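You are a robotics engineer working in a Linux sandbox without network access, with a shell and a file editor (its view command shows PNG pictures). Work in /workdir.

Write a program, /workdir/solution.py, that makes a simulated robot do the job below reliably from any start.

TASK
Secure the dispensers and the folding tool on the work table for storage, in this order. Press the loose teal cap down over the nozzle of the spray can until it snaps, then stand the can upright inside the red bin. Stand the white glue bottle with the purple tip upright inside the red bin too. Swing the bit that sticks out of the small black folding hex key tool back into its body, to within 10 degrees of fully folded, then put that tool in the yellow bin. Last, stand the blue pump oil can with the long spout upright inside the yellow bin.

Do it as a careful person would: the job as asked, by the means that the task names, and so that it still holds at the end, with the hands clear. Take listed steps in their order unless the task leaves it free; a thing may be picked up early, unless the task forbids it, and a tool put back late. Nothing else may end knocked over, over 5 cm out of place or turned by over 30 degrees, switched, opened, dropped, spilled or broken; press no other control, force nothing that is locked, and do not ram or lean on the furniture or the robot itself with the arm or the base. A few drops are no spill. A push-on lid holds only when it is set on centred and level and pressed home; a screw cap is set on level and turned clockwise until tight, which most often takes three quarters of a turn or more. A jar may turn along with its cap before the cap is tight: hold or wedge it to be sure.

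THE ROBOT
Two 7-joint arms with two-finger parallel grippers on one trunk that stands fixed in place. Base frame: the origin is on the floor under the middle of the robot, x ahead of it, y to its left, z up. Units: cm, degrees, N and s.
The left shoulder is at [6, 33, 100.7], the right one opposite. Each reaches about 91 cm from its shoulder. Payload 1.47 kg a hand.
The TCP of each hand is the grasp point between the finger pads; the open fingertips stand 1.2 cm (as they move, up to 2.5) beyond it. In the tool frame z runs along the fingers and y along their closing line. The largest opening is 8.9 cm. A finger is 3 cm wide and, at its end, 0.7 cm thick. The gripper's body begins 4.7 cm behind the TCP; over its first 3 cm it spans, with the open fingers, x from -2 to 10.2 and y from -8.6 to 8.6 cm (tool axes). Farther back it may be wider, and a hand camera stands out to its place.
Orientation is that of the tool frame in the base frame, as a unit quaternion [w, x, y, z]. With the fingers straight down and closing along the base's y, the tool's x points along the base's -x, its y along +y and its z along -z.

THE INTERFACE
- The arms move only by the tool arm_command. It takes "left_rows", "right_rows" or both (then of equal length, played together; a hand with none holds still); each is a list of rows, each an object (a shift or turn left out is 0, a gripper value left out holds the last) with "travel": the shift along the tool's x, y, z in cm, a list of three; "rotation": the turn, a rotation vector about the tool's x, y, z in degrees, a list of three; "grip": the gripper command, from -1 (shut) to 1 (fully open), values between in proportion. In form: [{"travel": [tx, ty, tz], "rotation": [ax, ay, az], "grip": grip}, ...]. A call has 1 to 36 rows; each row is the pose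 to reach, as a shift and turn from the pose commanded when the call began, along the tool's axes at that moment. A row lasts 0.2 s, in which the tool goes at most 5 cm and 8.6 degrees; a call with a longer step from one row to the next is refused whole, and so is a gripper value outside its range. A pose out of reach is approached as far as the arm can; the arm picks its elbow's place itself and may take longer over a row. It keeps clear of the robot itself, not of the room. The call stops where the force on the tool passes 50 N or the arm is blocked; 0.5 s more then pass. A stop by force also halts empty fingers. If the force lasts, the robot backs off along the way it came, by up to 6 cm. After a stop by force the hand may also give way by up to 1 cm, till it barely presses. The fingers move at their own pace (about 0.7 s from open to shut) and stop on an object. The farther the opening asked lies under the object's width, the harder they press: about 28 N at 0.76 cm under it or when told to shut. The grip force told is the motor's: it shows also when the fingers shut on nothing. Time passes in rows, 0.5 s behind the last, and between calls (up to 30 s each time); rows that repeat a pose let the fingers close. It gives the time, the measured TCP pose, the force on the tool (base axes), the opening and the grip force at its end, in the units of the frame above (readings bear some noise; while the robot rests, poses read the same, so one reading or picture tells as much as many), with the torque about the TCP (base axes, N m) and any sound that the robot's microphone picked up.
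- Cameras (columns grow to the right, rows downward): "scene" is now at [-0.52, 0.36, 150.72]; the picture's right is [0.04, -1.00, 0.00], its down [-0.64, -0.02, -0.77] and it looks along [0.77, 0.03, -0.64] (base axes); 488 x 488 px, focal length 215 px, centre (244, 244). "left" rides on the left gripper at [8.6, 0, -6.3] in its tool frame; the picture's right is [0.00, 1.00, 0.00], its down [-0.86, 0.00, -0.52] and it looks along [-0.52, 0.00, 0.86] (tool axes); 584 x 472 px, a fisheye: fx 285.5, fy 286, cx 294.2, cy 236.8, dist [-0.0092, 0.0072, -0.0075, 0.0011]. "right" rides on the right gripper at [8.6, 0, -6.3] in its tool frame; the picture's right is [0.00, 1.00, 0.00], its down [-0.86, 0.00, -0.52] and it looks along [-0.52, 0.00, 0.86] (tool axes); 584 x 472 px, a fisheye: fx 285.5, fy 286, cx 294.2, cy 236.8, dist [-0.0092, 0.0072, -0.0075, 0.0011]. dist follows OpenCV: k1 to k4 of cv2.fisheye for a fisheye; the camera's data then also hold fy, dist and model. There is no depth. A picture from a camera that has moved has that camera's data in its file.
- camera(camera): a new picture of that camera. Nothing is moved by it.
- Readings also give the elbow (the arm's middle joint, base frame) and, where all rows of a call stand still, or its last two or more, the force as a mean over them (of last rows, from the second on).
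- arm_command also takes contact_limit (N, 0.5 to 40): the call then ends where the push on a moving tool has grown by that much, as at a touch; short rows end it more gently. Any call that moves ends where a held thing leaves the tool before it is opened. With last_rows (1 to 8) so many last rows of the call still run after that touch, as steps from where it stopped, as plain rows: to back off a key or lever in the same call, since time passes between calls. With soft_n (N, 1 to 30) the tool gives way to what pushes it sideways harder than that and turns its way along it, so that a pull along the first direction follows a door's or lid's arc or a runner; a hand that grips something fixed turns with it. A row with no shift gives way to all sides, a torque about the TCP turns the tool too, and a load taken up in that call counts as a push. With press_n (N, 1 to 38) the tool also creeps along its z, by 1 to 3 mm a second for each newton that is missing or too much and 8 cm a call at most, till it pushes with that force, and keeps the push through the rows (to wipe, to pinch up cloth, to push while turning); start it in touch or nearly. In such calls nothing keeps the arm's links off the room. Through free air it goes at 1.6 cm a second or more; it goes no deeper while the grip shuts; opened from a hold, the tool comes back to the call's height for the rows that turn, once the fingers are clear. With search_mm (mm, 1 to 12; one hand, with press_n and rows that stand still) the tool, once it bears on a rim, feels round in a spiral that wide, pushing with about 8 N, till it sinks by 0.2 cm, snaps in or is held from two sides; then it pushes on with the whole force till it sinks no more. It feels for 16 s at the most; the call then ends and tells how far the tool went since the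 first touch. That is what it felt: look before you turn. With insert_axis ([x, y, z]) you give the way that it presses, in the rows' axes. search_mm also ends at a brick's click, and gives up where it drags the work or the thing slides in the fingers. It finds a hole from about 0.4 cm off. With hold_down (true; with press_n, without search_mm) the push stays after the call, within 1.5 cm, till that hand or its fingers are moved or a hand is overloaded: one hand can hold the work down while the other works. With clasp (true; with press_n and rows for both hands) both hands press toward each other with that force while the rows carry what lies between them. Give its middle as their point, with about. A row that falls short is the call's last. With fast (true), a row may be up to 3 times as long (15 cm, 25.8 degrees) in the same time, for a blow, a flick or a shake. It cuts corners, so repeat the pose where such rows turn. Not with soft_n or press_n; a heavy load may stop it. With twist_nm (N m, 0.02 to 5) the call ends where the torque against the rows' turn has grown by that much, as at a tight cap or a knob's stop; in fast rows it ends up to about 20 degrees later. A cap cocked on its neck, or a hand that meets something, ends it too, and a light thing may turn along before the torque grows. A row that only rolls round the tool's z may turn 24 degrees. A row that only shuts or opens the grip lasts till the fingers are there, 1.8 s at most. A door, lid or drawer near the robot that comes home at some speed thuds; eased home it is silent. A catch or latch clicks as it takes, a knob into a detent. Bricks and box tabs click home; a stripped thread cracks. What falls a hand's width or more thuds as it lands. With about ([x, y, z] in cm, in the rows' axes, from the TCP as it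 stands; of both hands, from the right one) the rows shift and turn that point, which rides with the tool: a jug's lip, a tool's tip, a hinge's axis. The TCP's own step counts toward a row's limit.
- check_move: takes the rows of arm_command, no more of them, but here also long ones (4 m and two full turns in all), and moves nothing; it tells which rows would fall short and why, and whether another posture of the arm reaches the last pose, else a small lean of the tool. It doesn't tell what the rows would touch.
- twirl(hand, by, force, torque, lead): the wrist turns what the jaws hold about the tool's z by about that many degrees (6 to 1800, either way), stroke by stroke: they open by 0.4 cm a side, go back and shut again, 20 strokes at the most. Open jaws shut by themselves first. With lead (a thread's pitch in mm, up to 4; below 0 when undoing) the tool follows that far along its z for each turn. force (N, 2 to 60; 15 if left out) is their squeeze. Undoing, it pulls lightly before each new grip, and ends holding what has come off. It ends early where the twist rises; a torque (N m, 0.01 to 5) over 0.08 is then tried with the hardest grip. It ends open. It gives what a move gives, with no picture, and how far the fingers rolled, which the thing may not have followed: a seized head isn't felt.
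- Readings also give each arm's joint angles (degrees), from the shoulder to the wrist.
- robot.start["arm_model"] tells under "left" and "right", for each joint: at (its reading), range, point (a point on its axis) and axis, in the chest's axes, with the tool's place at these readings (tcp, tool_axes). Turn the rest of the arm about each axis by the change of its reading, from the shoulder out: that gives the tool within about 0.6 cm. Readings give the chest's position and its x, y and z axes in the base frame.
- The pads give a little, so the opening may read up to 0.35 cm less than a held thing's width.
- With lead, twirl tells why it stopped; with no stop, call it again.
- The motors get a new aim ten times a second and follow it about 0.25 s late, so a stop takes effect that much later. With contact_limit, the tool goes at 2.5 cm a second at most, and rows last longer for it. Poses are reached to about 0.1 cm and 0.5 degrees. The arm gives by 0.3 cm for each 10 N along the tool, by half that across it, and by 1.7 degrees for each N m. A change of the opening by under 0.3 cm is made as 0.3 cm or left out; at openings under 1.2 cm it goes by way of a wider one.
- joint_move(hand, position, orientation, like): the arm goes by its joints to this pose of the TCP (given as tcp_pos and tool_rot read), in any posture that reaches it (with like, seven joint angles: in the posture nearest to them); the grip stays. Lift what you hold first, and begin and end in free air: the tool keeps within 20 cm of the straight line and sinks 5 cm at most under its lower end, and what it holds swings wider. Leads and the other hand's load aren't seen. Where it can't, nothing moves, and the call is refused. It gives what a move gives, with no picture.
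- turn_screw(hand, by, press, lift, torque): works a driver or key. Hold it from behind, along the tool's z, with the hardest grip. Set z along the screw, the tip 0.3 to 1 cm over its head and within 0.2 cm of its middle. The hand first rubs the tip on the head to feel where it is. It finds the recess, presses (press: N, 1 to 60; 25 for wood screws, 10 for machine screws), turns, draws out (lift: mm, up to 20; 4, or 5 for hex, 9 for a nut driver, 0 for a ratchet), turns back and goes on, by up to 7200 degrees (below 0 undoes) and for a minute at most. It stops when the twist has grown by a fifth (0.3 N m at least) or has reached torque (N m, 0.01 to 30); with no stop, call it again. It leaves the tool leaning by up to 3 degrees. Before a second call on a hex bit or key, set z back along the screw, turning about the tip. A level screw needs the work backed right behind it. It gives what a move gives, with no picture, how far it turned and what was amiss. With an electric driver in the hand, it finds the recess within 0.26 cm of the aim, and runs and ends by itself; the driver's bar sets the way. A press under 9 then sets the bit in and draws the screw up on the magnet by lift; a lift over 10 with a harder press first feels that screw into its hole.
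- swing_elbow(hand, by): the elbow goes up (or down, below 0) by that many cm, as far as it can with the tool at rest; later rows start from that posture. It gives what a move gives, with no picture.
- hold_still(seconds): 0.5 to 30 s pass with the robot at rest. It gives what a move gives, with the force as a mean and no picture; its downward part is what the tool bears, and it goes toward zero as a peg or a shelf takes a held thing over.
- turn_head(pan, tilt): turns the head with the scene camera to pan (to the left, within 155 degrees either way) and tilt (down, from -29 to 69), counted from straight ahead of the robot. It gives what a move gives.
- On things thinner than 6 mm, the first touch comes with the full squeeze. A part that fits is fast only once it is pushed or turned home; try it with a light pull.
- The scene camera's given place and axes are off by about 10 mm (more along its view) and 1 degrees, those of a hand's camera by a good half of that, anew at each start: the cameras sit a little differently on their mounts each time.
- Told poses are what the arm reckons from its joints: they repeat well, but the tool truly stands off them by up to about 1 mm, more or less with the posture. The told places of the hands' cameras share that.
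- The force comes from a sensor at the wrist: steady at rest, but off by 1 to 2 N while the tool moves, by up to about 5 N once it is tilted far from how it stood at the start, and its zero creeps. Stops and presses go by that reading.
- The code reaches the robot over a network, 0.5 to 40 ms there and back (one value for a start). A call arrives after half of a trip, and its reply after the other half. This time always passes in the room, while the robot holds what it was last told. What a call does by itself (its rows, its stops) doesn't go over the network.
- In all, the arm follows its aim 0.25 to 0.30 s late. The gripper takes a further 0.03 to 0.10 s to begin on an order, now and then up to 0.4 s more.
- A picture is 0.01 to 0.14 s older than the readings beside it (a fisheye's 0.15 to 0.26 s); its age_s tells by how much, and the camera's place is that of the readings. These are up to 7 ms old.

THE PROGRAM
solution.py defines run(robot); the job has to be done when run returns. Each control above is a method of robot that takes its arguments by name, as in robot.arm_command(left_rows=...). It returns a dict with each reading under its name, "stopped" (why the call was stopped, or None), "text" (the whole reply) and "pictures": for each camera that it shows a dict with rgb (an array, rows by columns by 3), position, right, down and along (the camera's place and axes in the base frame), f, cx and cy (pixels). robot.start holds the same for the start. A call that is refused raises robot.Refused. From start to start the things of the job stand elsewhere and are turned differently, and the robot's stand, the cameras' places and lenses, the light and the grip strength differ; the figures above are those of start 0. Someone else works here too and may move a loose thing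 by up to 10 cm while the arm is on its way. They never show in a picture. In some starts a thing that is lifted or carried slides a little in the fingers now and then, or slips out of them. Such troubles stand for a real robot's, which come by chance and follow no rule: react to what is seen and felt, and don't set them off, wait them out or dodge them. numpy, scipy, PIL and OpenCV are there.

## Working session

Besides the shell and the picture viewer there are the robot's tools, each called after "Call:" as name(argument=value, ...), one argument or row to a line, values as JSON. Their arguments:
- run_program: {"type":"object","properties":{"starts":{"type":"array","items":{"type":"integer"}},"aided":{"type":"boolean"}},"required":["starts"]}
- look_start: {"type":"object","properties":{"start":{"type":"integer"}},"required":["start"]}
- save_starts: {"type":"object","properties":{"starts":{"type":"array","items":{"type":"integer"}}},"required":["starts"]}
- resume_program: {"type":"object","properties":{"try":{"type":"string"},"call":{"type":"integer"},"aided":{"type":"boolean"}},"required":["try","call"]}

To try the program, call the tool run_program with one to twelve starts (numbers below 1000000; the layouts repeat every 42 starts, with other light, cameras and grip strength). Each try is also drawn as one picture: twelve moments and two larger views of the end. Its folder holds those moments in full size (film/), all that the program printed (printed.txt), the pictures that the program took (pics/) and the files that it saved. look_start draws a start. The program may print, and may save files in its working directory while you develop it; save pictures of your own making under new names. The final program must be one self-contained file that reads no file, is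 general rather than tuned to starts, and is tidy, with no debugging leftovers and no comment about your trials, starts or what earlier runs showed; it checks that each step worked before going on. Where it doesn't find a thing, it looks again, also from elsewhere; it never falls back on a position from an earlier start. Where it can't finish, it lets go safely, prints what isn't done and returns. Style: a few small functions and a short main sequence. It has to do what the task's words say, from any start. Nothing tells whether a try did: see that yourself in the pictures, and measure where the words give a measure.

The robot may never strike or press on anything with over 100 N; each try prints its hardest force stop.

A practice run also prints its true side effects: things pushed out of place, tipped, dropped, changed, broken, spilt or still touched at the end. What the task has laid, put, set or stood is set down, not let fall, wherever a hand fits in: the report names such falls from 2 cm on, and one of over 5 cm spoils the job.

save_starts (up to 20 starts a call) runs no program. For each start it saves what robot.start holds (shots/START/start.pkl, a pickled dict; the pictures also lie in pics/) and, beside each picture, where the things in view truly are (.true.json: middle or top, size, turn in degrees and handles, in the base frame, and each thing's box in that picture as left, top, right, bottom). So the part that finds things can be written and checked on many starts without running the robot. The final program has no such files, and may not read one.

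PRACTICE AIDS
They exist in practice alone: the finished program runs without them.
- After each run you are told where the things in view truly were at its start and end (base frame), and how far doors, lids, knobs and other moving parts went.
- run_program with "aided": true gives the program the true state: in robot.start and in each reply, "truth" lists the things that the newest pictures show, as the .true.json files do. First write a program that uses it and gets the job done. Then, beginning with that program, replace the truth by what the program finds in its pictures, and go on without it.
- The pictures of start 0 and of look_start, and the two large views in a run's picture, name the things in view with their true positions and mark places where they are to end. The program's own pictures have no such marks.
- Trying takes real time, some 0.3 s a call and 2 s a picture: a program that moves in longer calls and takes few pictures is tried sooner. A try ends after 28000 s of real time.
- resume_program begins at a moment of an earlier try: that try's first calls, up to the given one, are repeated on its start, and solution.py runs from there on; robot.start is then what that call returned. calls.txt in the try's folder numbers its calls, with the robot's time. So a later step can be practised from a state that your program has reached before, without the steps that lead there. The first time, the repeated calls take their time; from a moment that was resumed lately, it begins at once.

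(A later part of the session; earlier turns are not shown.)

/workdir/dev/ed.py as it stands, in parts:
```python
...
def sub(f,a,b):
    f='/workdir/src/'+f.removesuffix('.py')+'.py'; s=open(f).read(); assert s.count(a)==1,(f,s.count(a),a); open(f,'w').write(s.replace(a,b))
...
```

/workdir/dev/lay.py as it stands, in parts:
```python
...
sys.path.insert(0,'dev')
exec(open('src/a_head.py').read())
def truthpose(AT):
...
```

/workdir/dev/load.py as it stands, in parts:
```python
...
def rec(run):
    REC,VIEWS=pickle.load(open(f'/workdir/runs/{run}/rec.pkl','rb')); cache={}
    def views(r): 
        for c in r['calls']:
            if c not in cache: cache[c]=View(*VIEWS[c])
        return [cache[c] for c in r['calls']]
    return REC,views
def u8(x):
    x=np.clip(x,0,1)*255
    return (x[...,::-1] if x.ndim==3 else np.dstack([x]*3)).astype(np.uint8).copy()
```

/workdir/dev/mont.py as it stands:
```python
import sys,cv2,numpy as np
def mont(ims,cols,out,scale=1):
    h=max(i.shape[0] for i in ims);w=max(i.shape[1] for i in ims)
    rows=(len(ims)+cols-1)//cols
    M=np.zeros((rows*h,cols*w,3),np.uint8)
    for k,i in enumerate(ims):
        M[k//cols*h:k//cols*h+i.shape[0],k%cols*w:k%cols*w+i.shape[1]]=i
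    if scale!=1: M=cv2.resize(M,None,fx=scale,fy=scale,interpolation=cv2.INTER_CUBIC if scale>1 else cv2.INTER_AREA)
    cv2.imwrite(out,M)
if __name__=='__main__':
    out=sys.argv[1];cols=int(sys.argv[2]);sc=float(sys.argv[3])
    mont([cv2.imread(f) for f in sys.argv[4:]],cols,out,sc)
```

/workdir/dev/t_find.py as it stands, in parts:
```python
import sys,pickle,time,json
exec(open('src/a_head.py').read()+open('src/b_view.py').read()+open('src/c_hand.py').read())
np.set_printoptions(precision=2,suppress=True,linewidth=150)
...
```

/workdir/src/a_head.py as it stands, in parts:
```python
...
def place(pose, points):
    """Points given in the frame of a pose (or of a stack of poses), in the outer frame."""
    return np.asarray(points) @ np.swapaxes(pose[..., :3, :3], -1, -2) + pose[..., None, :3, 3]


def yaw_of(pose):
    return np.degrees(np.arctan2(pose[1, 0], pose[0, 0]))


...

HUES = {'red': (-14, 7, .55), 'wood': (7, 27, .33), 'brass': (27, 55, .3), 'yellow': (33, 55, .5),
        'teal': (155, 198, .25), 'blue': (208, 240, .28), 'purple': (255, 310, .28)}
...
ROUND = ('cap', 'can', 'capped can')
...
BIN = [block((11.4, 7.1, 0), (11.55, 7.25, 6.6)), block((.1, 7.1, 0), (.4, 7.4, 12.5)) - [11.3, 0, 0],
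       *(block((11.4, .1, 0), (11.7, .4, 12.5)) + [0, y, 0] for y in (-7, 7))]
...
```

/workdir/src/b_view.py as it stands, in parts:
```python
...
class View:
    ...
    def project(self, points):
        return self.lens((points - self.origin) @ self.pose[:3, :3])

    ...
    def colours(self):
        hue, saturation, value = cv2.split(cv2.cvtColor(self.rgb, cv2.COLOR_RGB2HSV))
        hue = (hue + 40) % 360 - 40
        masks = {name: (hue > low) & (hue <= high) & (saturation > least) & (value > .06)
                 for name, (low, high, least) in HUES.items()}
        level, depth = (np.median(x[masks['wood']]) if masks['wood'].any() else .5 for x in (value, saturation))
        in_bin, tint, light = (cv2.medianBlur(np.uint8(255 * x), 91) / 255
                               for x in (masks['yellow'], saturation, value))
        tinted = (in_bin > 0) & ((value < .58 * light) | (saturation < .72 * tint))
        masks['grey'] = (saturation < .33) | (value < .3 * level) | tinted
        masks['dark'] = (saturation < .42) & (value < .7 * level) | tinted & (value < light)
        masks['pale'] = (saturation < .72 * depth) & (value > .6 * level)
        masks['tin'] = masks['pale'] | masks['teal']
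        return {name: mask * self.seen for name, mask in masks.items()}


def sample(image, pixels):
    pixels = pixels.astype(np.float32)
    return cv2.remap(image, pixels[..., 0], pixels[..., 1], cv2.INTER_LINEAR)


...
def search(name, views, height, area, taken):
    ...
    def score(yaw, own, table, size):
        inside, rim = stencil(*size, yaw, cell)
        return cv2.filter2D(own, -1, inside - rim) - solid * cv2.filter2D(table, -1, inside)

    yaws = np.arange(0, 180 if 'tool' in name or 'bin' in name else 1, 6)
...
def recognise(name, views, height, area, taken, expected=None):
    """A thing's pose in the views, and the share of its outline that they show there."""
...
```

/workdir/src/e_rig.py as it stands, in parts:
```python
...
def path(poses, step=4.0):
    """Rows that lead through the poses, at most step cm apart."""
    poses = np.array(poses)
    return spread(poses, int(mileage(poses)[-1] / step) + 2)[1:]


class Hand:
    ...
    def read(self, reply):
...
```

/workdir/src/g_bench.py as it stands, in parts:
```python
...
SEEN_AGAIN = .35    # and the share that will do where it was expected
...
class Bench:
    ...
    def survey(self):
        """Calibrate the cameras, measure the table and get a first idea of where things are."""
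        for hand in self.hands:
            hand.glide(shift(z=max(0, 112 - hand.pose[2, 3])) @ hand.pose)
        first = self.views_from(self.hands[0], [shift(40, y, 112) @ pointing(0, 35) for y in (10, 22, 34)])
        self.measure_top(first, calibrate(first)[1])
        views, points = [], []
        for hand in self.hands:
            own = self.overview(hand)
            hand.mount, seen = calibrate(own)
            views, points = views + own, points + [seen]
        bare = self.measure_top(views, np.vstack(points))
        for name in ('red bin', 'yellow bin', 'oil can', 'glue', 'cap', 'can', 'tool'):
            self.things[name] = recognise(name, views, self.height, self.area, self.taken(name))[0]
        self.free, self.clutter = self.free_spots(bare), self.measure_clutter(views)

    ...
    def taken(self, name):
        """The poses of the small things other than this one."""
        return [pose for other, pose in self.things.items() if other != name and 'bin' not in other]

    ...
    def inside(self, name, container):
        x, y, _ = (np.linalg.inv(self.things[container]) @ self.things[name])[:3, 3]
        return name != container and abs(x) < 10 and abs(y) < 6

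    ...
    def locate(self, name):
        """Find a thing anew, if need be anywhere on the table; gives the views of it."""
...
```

View /tmp/a.png

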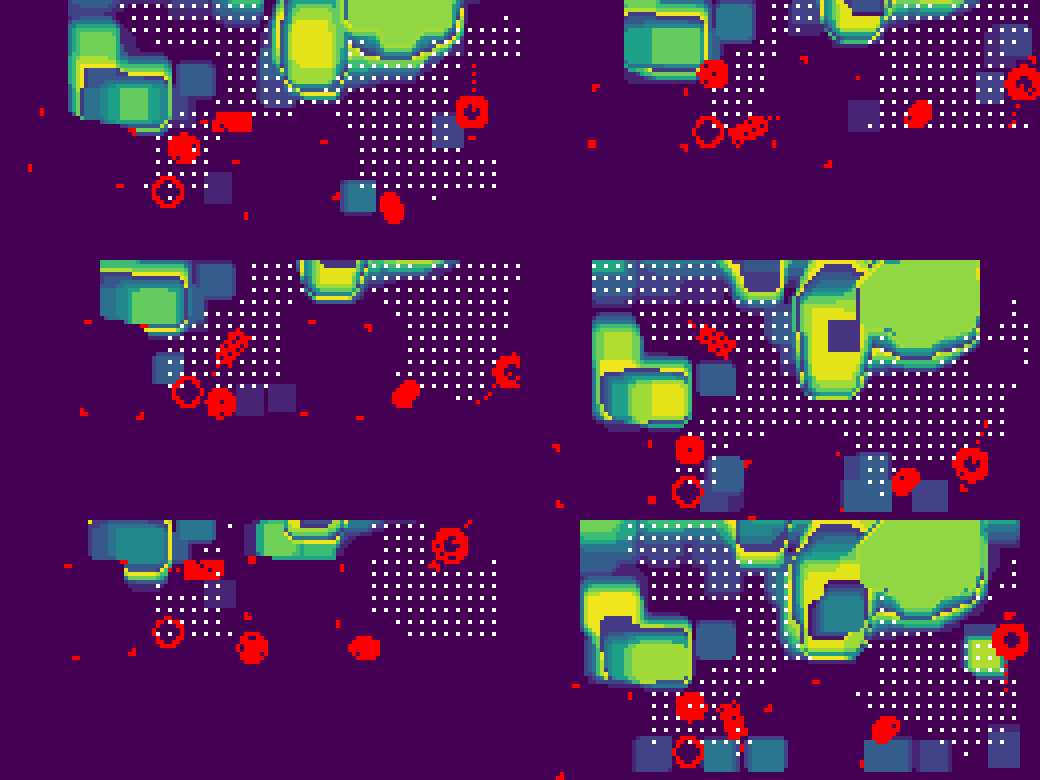

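```bash
cd /workdir; cat > dev/t_red.py <<'EOF'
exec(open('/workdir/dev/load.py').read())
REC,views=rec('036_start53'); r=REC[0]; V=views(r); ims=[]
for v in (V[0],V[5],V[7]):
    m=np.dstack([v.masks['red'],v.masks['wood'],0*v.seen])
    ims+=[u8(v.rgb),u8(m)]
    hsv=cv2.cvtColor(v.rgb,cv2.COLOR_RGB2HSV); px=v.project(place(r['true'],np.array([[(x,y,.4) for x in (-4,0,4) for y in (-3,0,3)]]))); print(sample(hsv,px)[0].round(2).T)
    print('wood',np.median(hsv[v.masks['wood']>0],0))
REC,views=rec('036_start50')
for c in (163,187): ims.append(u8(views([r for r in REC if r['calls'][-1]==c][0])[-1].rgb)); ims.append(u8(views([r for r in REC if r['calls'][-1]==c][0])[0].rgb))
ims=[cv2.resize(i,None,fx=.6,fy=.6,interpolation=cv2.INTER_AREA) for i in ims[:6]+ims[8:10]]
cv2.imwrite('/tmp/a.png',np.vstack([np.hstack(ims[i:i+4]) for i in (0,4)]))
EOF
python dev/t_red.py
```

```text
[[4.32 4.77 4.66 4.64 4.11 5.13 4.41 4.35 5.12]
 [0.73 0.74 0.74 0.75 0.74 0.72 0.74 0.74 0.73]
 [0.64 0.63 0.59 0.65 0.64 0.63 0.64 0.64 0.64]]
wood [17.81  0.57  0.45]
[[5.43 5.03 5.47 4.68 4.78 4.9  4.8  5.45 5.18]
 [0.7  0.72 0.72 0.7  0.71 0.73 0.71 0.71 0.74]
 [0.71 0.7  0.58 0.72 0.72 0.6  0.72 0.72 0.59]]
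wood [18.13  0.6   0.49]
[[6.7  4.56 5.35 6.23 4.85 4.82 6.86 4.97 4.66]
 [0.84 0.69 0.7  0.85 0.69 0.72 0.85 0.69 0.74]
 [0.36 0.7  0.58 0.35 0.71 0.6  0.36 0.71 0.59]]
wood [17.68  0.6   0.48]
```

View /tmp/a.png

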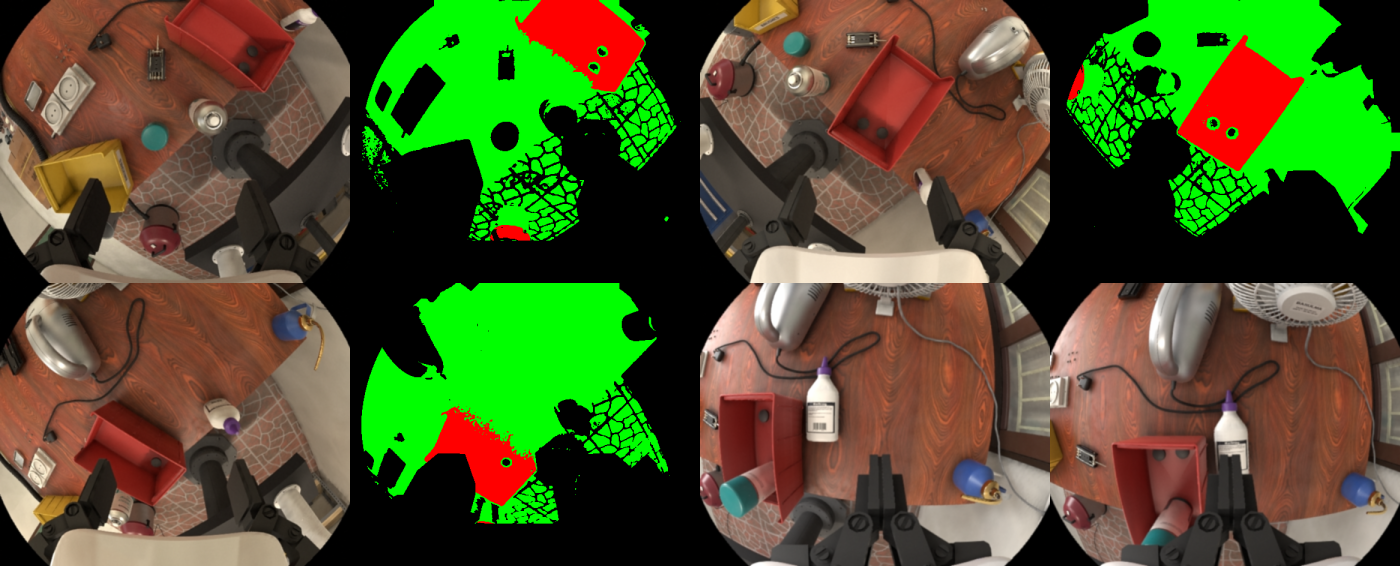

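```bash
cd /workdir; cat > dev/t_hue.py <<'EOF'
exec(open('/workdir/dev/load.py').read())
import os
for run in sys.argv[1:]:
    if not os.path.exists(f'/workdir/runs/{run}/rec.pkl'): continue
    REC,views=rec(run); r=REC[0]
    if r['true'] is None: continue
    out=f'{run:12s}'
    for V in (views(r)[:5],views(r)[5:]):
        red,wood,med=[],[],[]
        for v in V:
            h,s,val=cv2.split(cv2.cvtColor(v.rgb,cv2.COLOR_RGB2HSV)); h=(h+40)%360-40
            m=np.zeros(h.shape,np.uint8)
            for part in BIN: cv2.fillConvexPoly(m,cv2.convexHull(v.project(place(r['true'],part)).astype(np.int32)),1)
            t=np.zeros(h.shape,np.uint8); x,y=np.mgrid[r['area'][0]+3:r['area'][0]+35:.1,-55:25:.1]; p=v.project(np.dstack([x,y,0*x+71.5])).reshape(-1,2).astype(int); p=p[(p>=0).all(1)&(p<[584,472]).all(1)]; t[p[:,1],p[:,0]]=1
            ok=(v.seen>0)&(s>.33)&(h>-14)&(h<27)
            red.append(h[(cv2.erode(m,np.ones((9,9)))>0)&ok&(s>.55)]); wood.append(h[(t>0)&(cv2.dilate(m,np.ones((9,9)))==0)&ok]); med.append(np.median(h[(v.seen>0)&(s>.33)&(h>7)&(h<27)]))
        red,wood=np.concatenate(red),np.concatenate(wood)
        out+=' | red %4.1f %4.1f %4.1f wood %4.1f %4.1f %4.1f med %4.1f-%4.1f'%(*np.percentile(red,[50,90,98]),*np.percentile(wood,[1,5,50]),min(med),max(med))
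    print(out,flush=True)
EOF
python dev/t_hue.py $(cd runs; ls -d 036* 032* 026* 023* | awk -F_start '!s[$2]++')
```

```text
023_start10  | red  2.8  3.7  5.1 wood 11.7 12.6 14.9 med 15.0-16.5 | red  2.8  4.1  5.5 wood  8.7 11.0 14.6 med 14.7-15.6
023_start11  | red  2.7  3.6  4.7 wood 12.6 13.4 15.9 med 15.6-17.1 | red  2.5  4.5  6.5 wood 11.1 12.5 15.7 med 15.8-16.6
023_start12  | red  1.9  2.9  3.7 wood 11.6 12.9 16.0 med 15.2-16.4 | red  2.6  3.8  7.4 wood 11.2 12.2 15.3 med 15.3-16.5
023_start3   | red  2.3  3.2  3.9 wood 11.0 11.9 14.5 med 13.9-15.5 | red  2.5  3.5  6.1 wood  9.9 11.4 14.6 med 14.8-15.9
023_start4   | red  1.9  3.0  4.0 wood  9.2 10.6 13.7 med 13.3-14.9 | red  1.1  1.9  3.0 wood  8.0 10.4 14.1 med 13.7-15.4
023_start5   | red  1.2  2.3  3.0 wood  8.6 10.6 13.5 med 13.3-14.6 | red  1.2  2.2  3.3 wood  6.8  9.6 12.9 med 12.8-13.8
023_start8   | red  3.4  4.2  5.0 wood 13.7 14.3 17.0 med 16.9-17.1 | red  3.3  4.9  7.3 wood 12.0 13.6 17.3 med 17.3-18.3
023_start9   | red  2.5  3.3  4.0 wood 11.9 12.7 15.2 med 14.6-16.2 | red  1.2  2.1  5.1 wood  8.7 10.0 13.8 med 14.0-15.7
026_start0   | red  2.2  2.8  3.4 wood 13.1 13.9 16.4 med 16.1-16.7 | red  2.3  3.1  5.6 wood 11.2 12.7 15.8 med 15.8-17.0
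026_start14  | red  3.1  4.1  6.4 wood 12.6 13.7 16.4 med 16.0-16.7 | red  3.7  5.0  6.8 wood 11.3 13.3 16.2 med 16.1-17.2
026_start17  | red  3.7  5.0  6.4 wood 12.9 13.7 16.2 med 16.0-16.8 | red  2.3  3.2  4.9 wood 12.3 13.2 16.3 med 16.1-17.9
026_start18  | red  2.8  3.7  4.4 wood 12.3 13.1 15.6 med 15.2-16.1 | red  2.9  4.5  6.1 wood 10.8 12.3 15.2 med 15.2-16.5
026_start19  | red  1.7  2.4  2.8 wood  8.9 10.9 13.3 med 13.2-13.9 | red  2.5  3.3  4.3 wood  9.7 11.6 14.6 med 14.2-15.5
026_start20  | red  2.8  3.9  4.8 wood 11.3 12.3 15.0 med 14.7-15.8 | red  5.3  7.0  8.7 wood 15.0 16.3 18.8 med 19.2-19.9
026_start21  | red  3.4  4.8  6.3 wood 11.7 12.5 14.9 med 14.8-16.0 | red  4.2  5.7  6.7 wood 11.9 13.2 15.8 med 16.2-17.1
026_start22  | red  4.2  5.5  7.4 wood 13.0 13.7 16.0 med 16.7-18.3 | red  3.8  5.7  7.5 wood 11.3 13.0 16.1 med 16.3-17.5
026_start23  | red  3.7  4.5  5.6 wood 12.4 13.3 15.7 med 15.8-16.8 | red  1.2  2.7  6.1 wood  5.1  8.4 13.4 med 13.2-14.8
026_start24  | red  2.6  3.2  3.7 wood 12.7 13.2 15.1 med 15.1-17.0 | red  2.7  3.3  4.1 wood 10.8 12.2 15.5 med 15.7-16.7
032_start1   | red  3.1  4.2  5.0 wood 12.7 13.5 16.0 med 16.0-17.6 | red  3.0  4.5  6.8 wood 10.4 11.6 14.9 med 15.1-16.0
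032_start13  | red  2.2  2.9  3.5 wood 10.5 11.8 14.4 med 14.1-15.7 | red  3.3  4.8  5.9 wood  9.9 11.5 14.4 med 14.5-15.7
032_start26  | red  1.9  2.9  3.7 wood  8.5 10.1 13.3 med 12.6-14.4 | red  1.8  3.1  4.4 wood  7.5 10.2 13.6 med 13.3-14.8
032_start30  | red  1.4  2.3  2.8 wood  9.5 11.5 14.2 med 13.6-14.7 | red  1.5  2.8  4.2 wood  9.6 11.3 14.7 med 14.1-16.3
032_start6   | red  2.7  3.7  4.3 wood  8.7 12.6 15.5 med 15.5-16.0 | red  3.4  4.8  5.9 wood 11.2 13.4 16.6 med 16.2-17.7
036_start44  | red  3.4  4.3  5.8 wood 12.9 13.7 16.5 med 16.5-17.5 | red  3.2  5.1  6.0 wood 11.6 13.3 15.7 med 15.7-16.9
036_start45  | red  1.9  2.5  3.1 wood 10.2 11.2 13.7 med 13.1-14.7 | red  3.6  4.7  6.1 wood 10.2 11.6 13.5 med 14.1-14.7
036_start46  | red  3.3  4.3  5.4 wood 12.0 12.8 15.4 med 15.3-16.2 | red  2.9  4.0  5.8 wood 11.6 13.1 15.8 med 15.9-17.0
036_start47  | red  3.2  4.2  5.6 wood 12.2 13.3 16.0 med 15.9-16.8 | red  3.2  4.7  6.0 wood 10.6 12.4 15.1 med 15.3-16.2
036_start49  | red  2.0  3.1  3.9 wood 11.3 12.7 15.6 med 15.0-16.3 | red  3.1  4.2  6.9 wood 12.2 13.4 15.9 med 16.2-17.3
036_start50  | red  2.9  3.5  4.0 wood 12.6 13.3 15.8 med 15.8-16.9 | red  3.1  4.1  6.6 wood 11.3 12.5 15.4 med 15.5-16.3
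036_start51  | red  3.7  4.7  5.7 wood 13.9 14.4 16.8 med 16.6-17.9 | red  3.2  4.3  6.8 wood 12.5 13.4 15.6 med 16.0-17.1
036_start52  | red  3.5  5.1  7.2 wood 11.5 12.7 15.6 med 16.2-17.4 | red  3.1  4.7  6.4 wood 11.1 12.7 16.3 med 16.3-17.5
036_start53  | red  4.2  5.8  8.3 wood 14.0 14.5 16.8 med 17.5-19.3 | red  4.9  6.5  8.1 wood 14.0 14.8 17.4 med 17.7-18.4
036_start56  | red  1.8  3.0  3.8 wood  8.2 10.6 13.9 med 13.4-15.3 | red  1.0  2.7  4.1 wood  7.6  9.8 13.8 med 13.9-15.4
036_start57  | red  1.6  2.3  4.5 wood  9.6 10.7 13.5 med 12.4-13.9 | red  1.6  3.1  4.4 wood  6.1  9.0 12.7 med 12.6-13.5
036_start58  | red  3.4  4.4  5.8 wood 12.1 12.9 15.3 med 15.8-17.3 | red  3.9  5.2  7.1 wood 11.6 12.9 15.8 med 16.2-16.8
```

```bash
cd /workdir; cat > dev/t_reg.py <<'EOF'
# regression of all recorded recognitions: t_reg.py tag runs...
exec(open('/workdir/dev/load.py').read())
res={}
for run in sys.argv[2:]:
    REC,views=rec(run)
    for k,r in enumerate(REC):
        if r.get('fallen') or r['true'] is None or r['name']=='tool on edge': continue
        t=r['truth'].get('can' if r['name']=='capped can' else r['name'])
        if t['tilt']>8 or (k>=7 and k%2): continue
        p,q=recognise(r['name'],views(r),r['height'],r['area'],r['taken'],r['expected'])
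        res[run,k]=(r['name'],len(r['calls']),float(np.linalg.norm((p-r['true'])[:2,3])),0 if r['name'] in ROUND else float(abs((yaw_of(p)-yaw_of(r['true'])+180)%360-180)),q,float(np.linalg.norm((r['pose']-r['true'])[:2,3])),0 if r['name'] in ROUND else float(abs((yaw_of(r['pose'])-yaw_of(r['true'])+180)%360-180)),r['q'])
    pickle.dump(res,open(f'/tmp/reg_{sys.argv[1]}.pkl','wb'))
EOF
cat > dev/t_regsum.py <<'EOF'
import pickle,sys,numpy as np
R={}
for t in sys.argv[1:]: R.update(pickle.load(open(f'/tmp/reg_{t}.pkl','rb')))
for key in sorted({v[:2] for v in R.values()}):
    a=np.array([v[2:] for v in R.values() if v[:2]==key])
    print(key,len(a),'new err %.2f/%.2f q %.2f/%.2f flips %d'%(np.median(a[:,0]),a[:,0].max(),a[:,2].mean(),a[:,2].min(),(a[:,1]>20).sum()),'| old err %.2f/%.2f q %.2f/%.2f flips %d'%(np.median(a[:,3]),a[:,3].max(),a[:,5].mean(),a[:,5].min(),(a[:,4]>20).sum()))
for k,v in R.items():
    if v[2]>.9 and v[2]>v[5]+.3 or v[4]<v[7]-.1: print(k,v[:2],np.round(v[2:],2))
EOF
python - <<'EOF'
exec(open('dev/ed.py').read())
sub('b_view.py',"""        hue = (hue + 40) % 360 - 40
""","""        hue = (hue + 40) % 360 - 40
        warm = hue[(hue > 7) & (hue < 27) & (saturation > .33) & (self.seen > 0)]
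        hue -= (hue < 60) * np.clip(np.median(np.r_[warm, WOOD_HUE]) - WOOD_HUE, -4, 4)
""")
sub('a_head.py',"""HUES = {'red': (-14, 7, .55), 'wood': (7, 27, .33),""","""WOOD_HUE = 15.5     # the warm hues of a picture are shifted so that the table has this one
HUES = {'red': (-14, 7.7, .55), 'wood': (7.7, 27, .33),""")
sub('b_view.py',"""        return cv2.filter2D(own, -1, inside - rim) - solid * cv2.filter2D(table, -1, inside)
""","""        return cv2.filter2D(own, -1, inside - rim) + solid * cv2.filter2D(own / 3 - table, -1, inside)
""")
sub('g_bench.py',"return name != container and abs(x) < 10","return 'bin' not in name and abs(x) < 10")
sub('g_bench.py',"""            self.things[name] = recognise(name, views, self.height, self.area, self.taken(name))[0]
""","""            self.things[name], quality = recognise(name, views, self.height, self.area, self.taken(name))
            if quality < SEEN_AGAIN:
                self.locate(name)
""")
EOF
(timeout 570 python dev/t_reg.py a 036_start53 036_start57 036_start52 036_start50 032_start26 032_start30 &  timeout 570 python dev/t_reg.py b 026_start20 026_start22 026_start23 036_start56 032_start5 036_start58; wait);  python dev/t_regsum.py a b
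```

```text
('can', 1) 11 new err 0.26/16.45 q 0.37/0.00 flips 0 | old err 0.26/16.45 q 0.37/0.00 flips 0
('can', 2) 11 new err 0.12/0.26 q 0.66/0.49 flips 0 | old err 0.12/0.26 q 0.67/0.49 flips 0
('can', 10) 12 new err 0.10/0.30 q 0.70/0.56 flips 0 | old err 0.10/0.30 q 0.70/0.56 flips 0
('cap', 1) 5 new err 0.40/1.10 q 0.33/0.30 flips 0 | old err 0.40/1.10 q 0.33/0.30 flips 0
('cap', 2) 16 new err 0.13/0.24 q 0.87/0.70 flips 0 | old err 0.13/0.24 q 0.87/0.70 flips 0
('cap', 10) 12 new err 0.11/0.16 q 0.83/0.67 flips 0 | old err 0.11/0.16 q 0.83/0.67 flips 0
('capped can', 1) 13 new err 0.14/0.21 q 0.75/0.59 flips 0 | old err 0.14/0.21 q 0.75/0.59 flips 0
('capped can', 2) 11 new err 0.13/0.17 q 0.73/0.65 flips 0 | old err 0.13/0.17 q 0.73/0.65 flips 0
('glue', 1) 7 new err 0.20/0.34 q 0.70/0.54 flips 2 | old err 0.20/0.34 q 0.70/0.54 flips 2
('glue', 2) 12 new err 0.12/0.22 q 0.77/0.66 flips 2 | old err 0.12/0.22 q 0.77/0.66 flips 2
('glue', 10) 12 new err 0.11/0.34 q 0.78/0.66 flips 4 | old err 0.11/0.33 q 0.78/0.66 flips 4
('oil can', 1) 15 new err 0.47/0.69 q 0.67/0.48 flips 0 | old err 0.44/0.70 q 0.66/0.48 flips 0
('oil can', 2) 20 new err 0.44/4.50 q 0.64/0.17 flips 0 | old err 0.54/4.52 q 0.64/0.17 flips 0
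('oil can', 4) 1 new err 0.26/0.26 q 0.63/0.63 flips 0 | old err 0.26/0.26 q 0.63/0.63 flips 0
('oil can', 10) 12 new err 0.23/1.14 q 0.77/0.69 flips 0 | old err 0.23/1.12 q 0.77/0.69 flips 0
('red bin', 1) 7 new err 0.24/0.59 q 0.72/0.56 flips 0 | old err 0.15/0.43 q 0.72/0.49 flips 0
('red bin', 2) 35 new err 0.28/2.52 q 0.81/0.46 flips 0 | old err 0.20/0.37 q 0.81/0.47 flips 0
('red bin', 4) 1 new err 50.12/50.12 q 0.00/0.00 flips 1 | old err 50.92/50.92 q 0.00/0.00 flips 1
('red bin', 10) 12 new err 0.11/0.35 q 0.90/0.85 flips 0 | old err 0.11/51.44 q 0.80/0.00 flips 1
('tool', 1) 10 new err 0.33/0.50 q 0.62/0.48 flips 0 | old err 0.33/0.50 q 0.62/0.48 flips 0
('tool', 2) 16 new err 0.27/0.42 q 0.85/0.81 flips 5 | old err 0.27/0.42 q 0.85/0.81 flips 5
('tool', 10) 12 new err 0.21/0.38 q 0.79/0.68 flips 0 | old err 0.21/0.38 q 0.79/0.68 flips 0
('yellow bin', 1) 7 new err 0.14/0.55 q 0.26/0.00 flips 0 | old err 0.14/1.17 q 0.26/0.00 flips 0
('yellow bin', 2) 26 new err 0.13/0.28 q 0.82/0.55 flips 0 | old err 0.13/0.28 q 0.81/0.54 flips 0
('yellow bin', 3) 1 new err 0.12/0.12 q 0.64/0.64 flips 0 | old err 0.13/0.13 q 0.62/0.62 flips 0
('yellow bin', 10) 12 new err 0.15/0.22 q 0.89/0.80 flips 0 | old err 0.15/0.21 q 0.90/0.85 flips 0
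('026_start23', 26) ('red bin', 2) [2.52 1.05 0.46 0.13 0.04 0.6 ]
```

```bash
cd /workdir; sed "s/if t\['tilt'\]>8 or (k>=7 and k%2): continue/if r['name']!='red bin' or r['q']<.3 and k or k>30: continue/" dev/t_reg.py > dev/t_reg_red.py; python - <<'EOF'
exec(open('dev/ed.py').read())
sub('b_view.py',"- WOOD_HUE, -4, 4)","- WOOD_HUE, 0, 4)")
sub('a_head.py',"""WOOD_HUE = 15.5     # the warm hues of a picture are shifted so that the table has this one
HUES = {'red': (-14, 7.7, .55), 'wood': (7.7, 27, .33),""","""WOOD_HUE = 15   # in warmer light, the warm hues are shifted back until the table has this one
HUES = {'red': (-14, 7, .55), 'wood': (7, 27, .33),""")
EOF
(timeout 570 python dev/t_reg_red.py a 036_start53 036_start57 036_start52 036_start44 032_start26 032_start30 036_start51 032_start14 &  timeout 570 python dev/t_reg_red.py b 026_start20 026_start22 026_start23 036_start56 032_start5 036_start58 026_start21 032_start6; wait);  python dev/t_regsum.py a b
```

```text
('red bin', 1) 24 new err 0.21/1.48 q 0.68/0.40 flips 0 | old err 0.20/2.77 q 0.68/0.40 flips 0
('red bin', 2) 40 new err 0.16/0.36 q 0.80/0.59 flips 0 | old err 0.16/0.35 q 0.80/0.47 flips 0
('red bin', 3) 1 new err 0.39/0.39 q 0.66/0.66 flips 0 | old err 0.15/0.15 q 0.60/0.60 flips 0
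('red bin', 10) 17 new err 0.13/0.36 q 0.92/0.83 flips 0 | old err 0.13/51.44 q 0.81/0.00 flips 1
('032_start5', 27) ('red bin', 1) [1.48 4.7  0.4  0.5  0.34 0.4 ]
```

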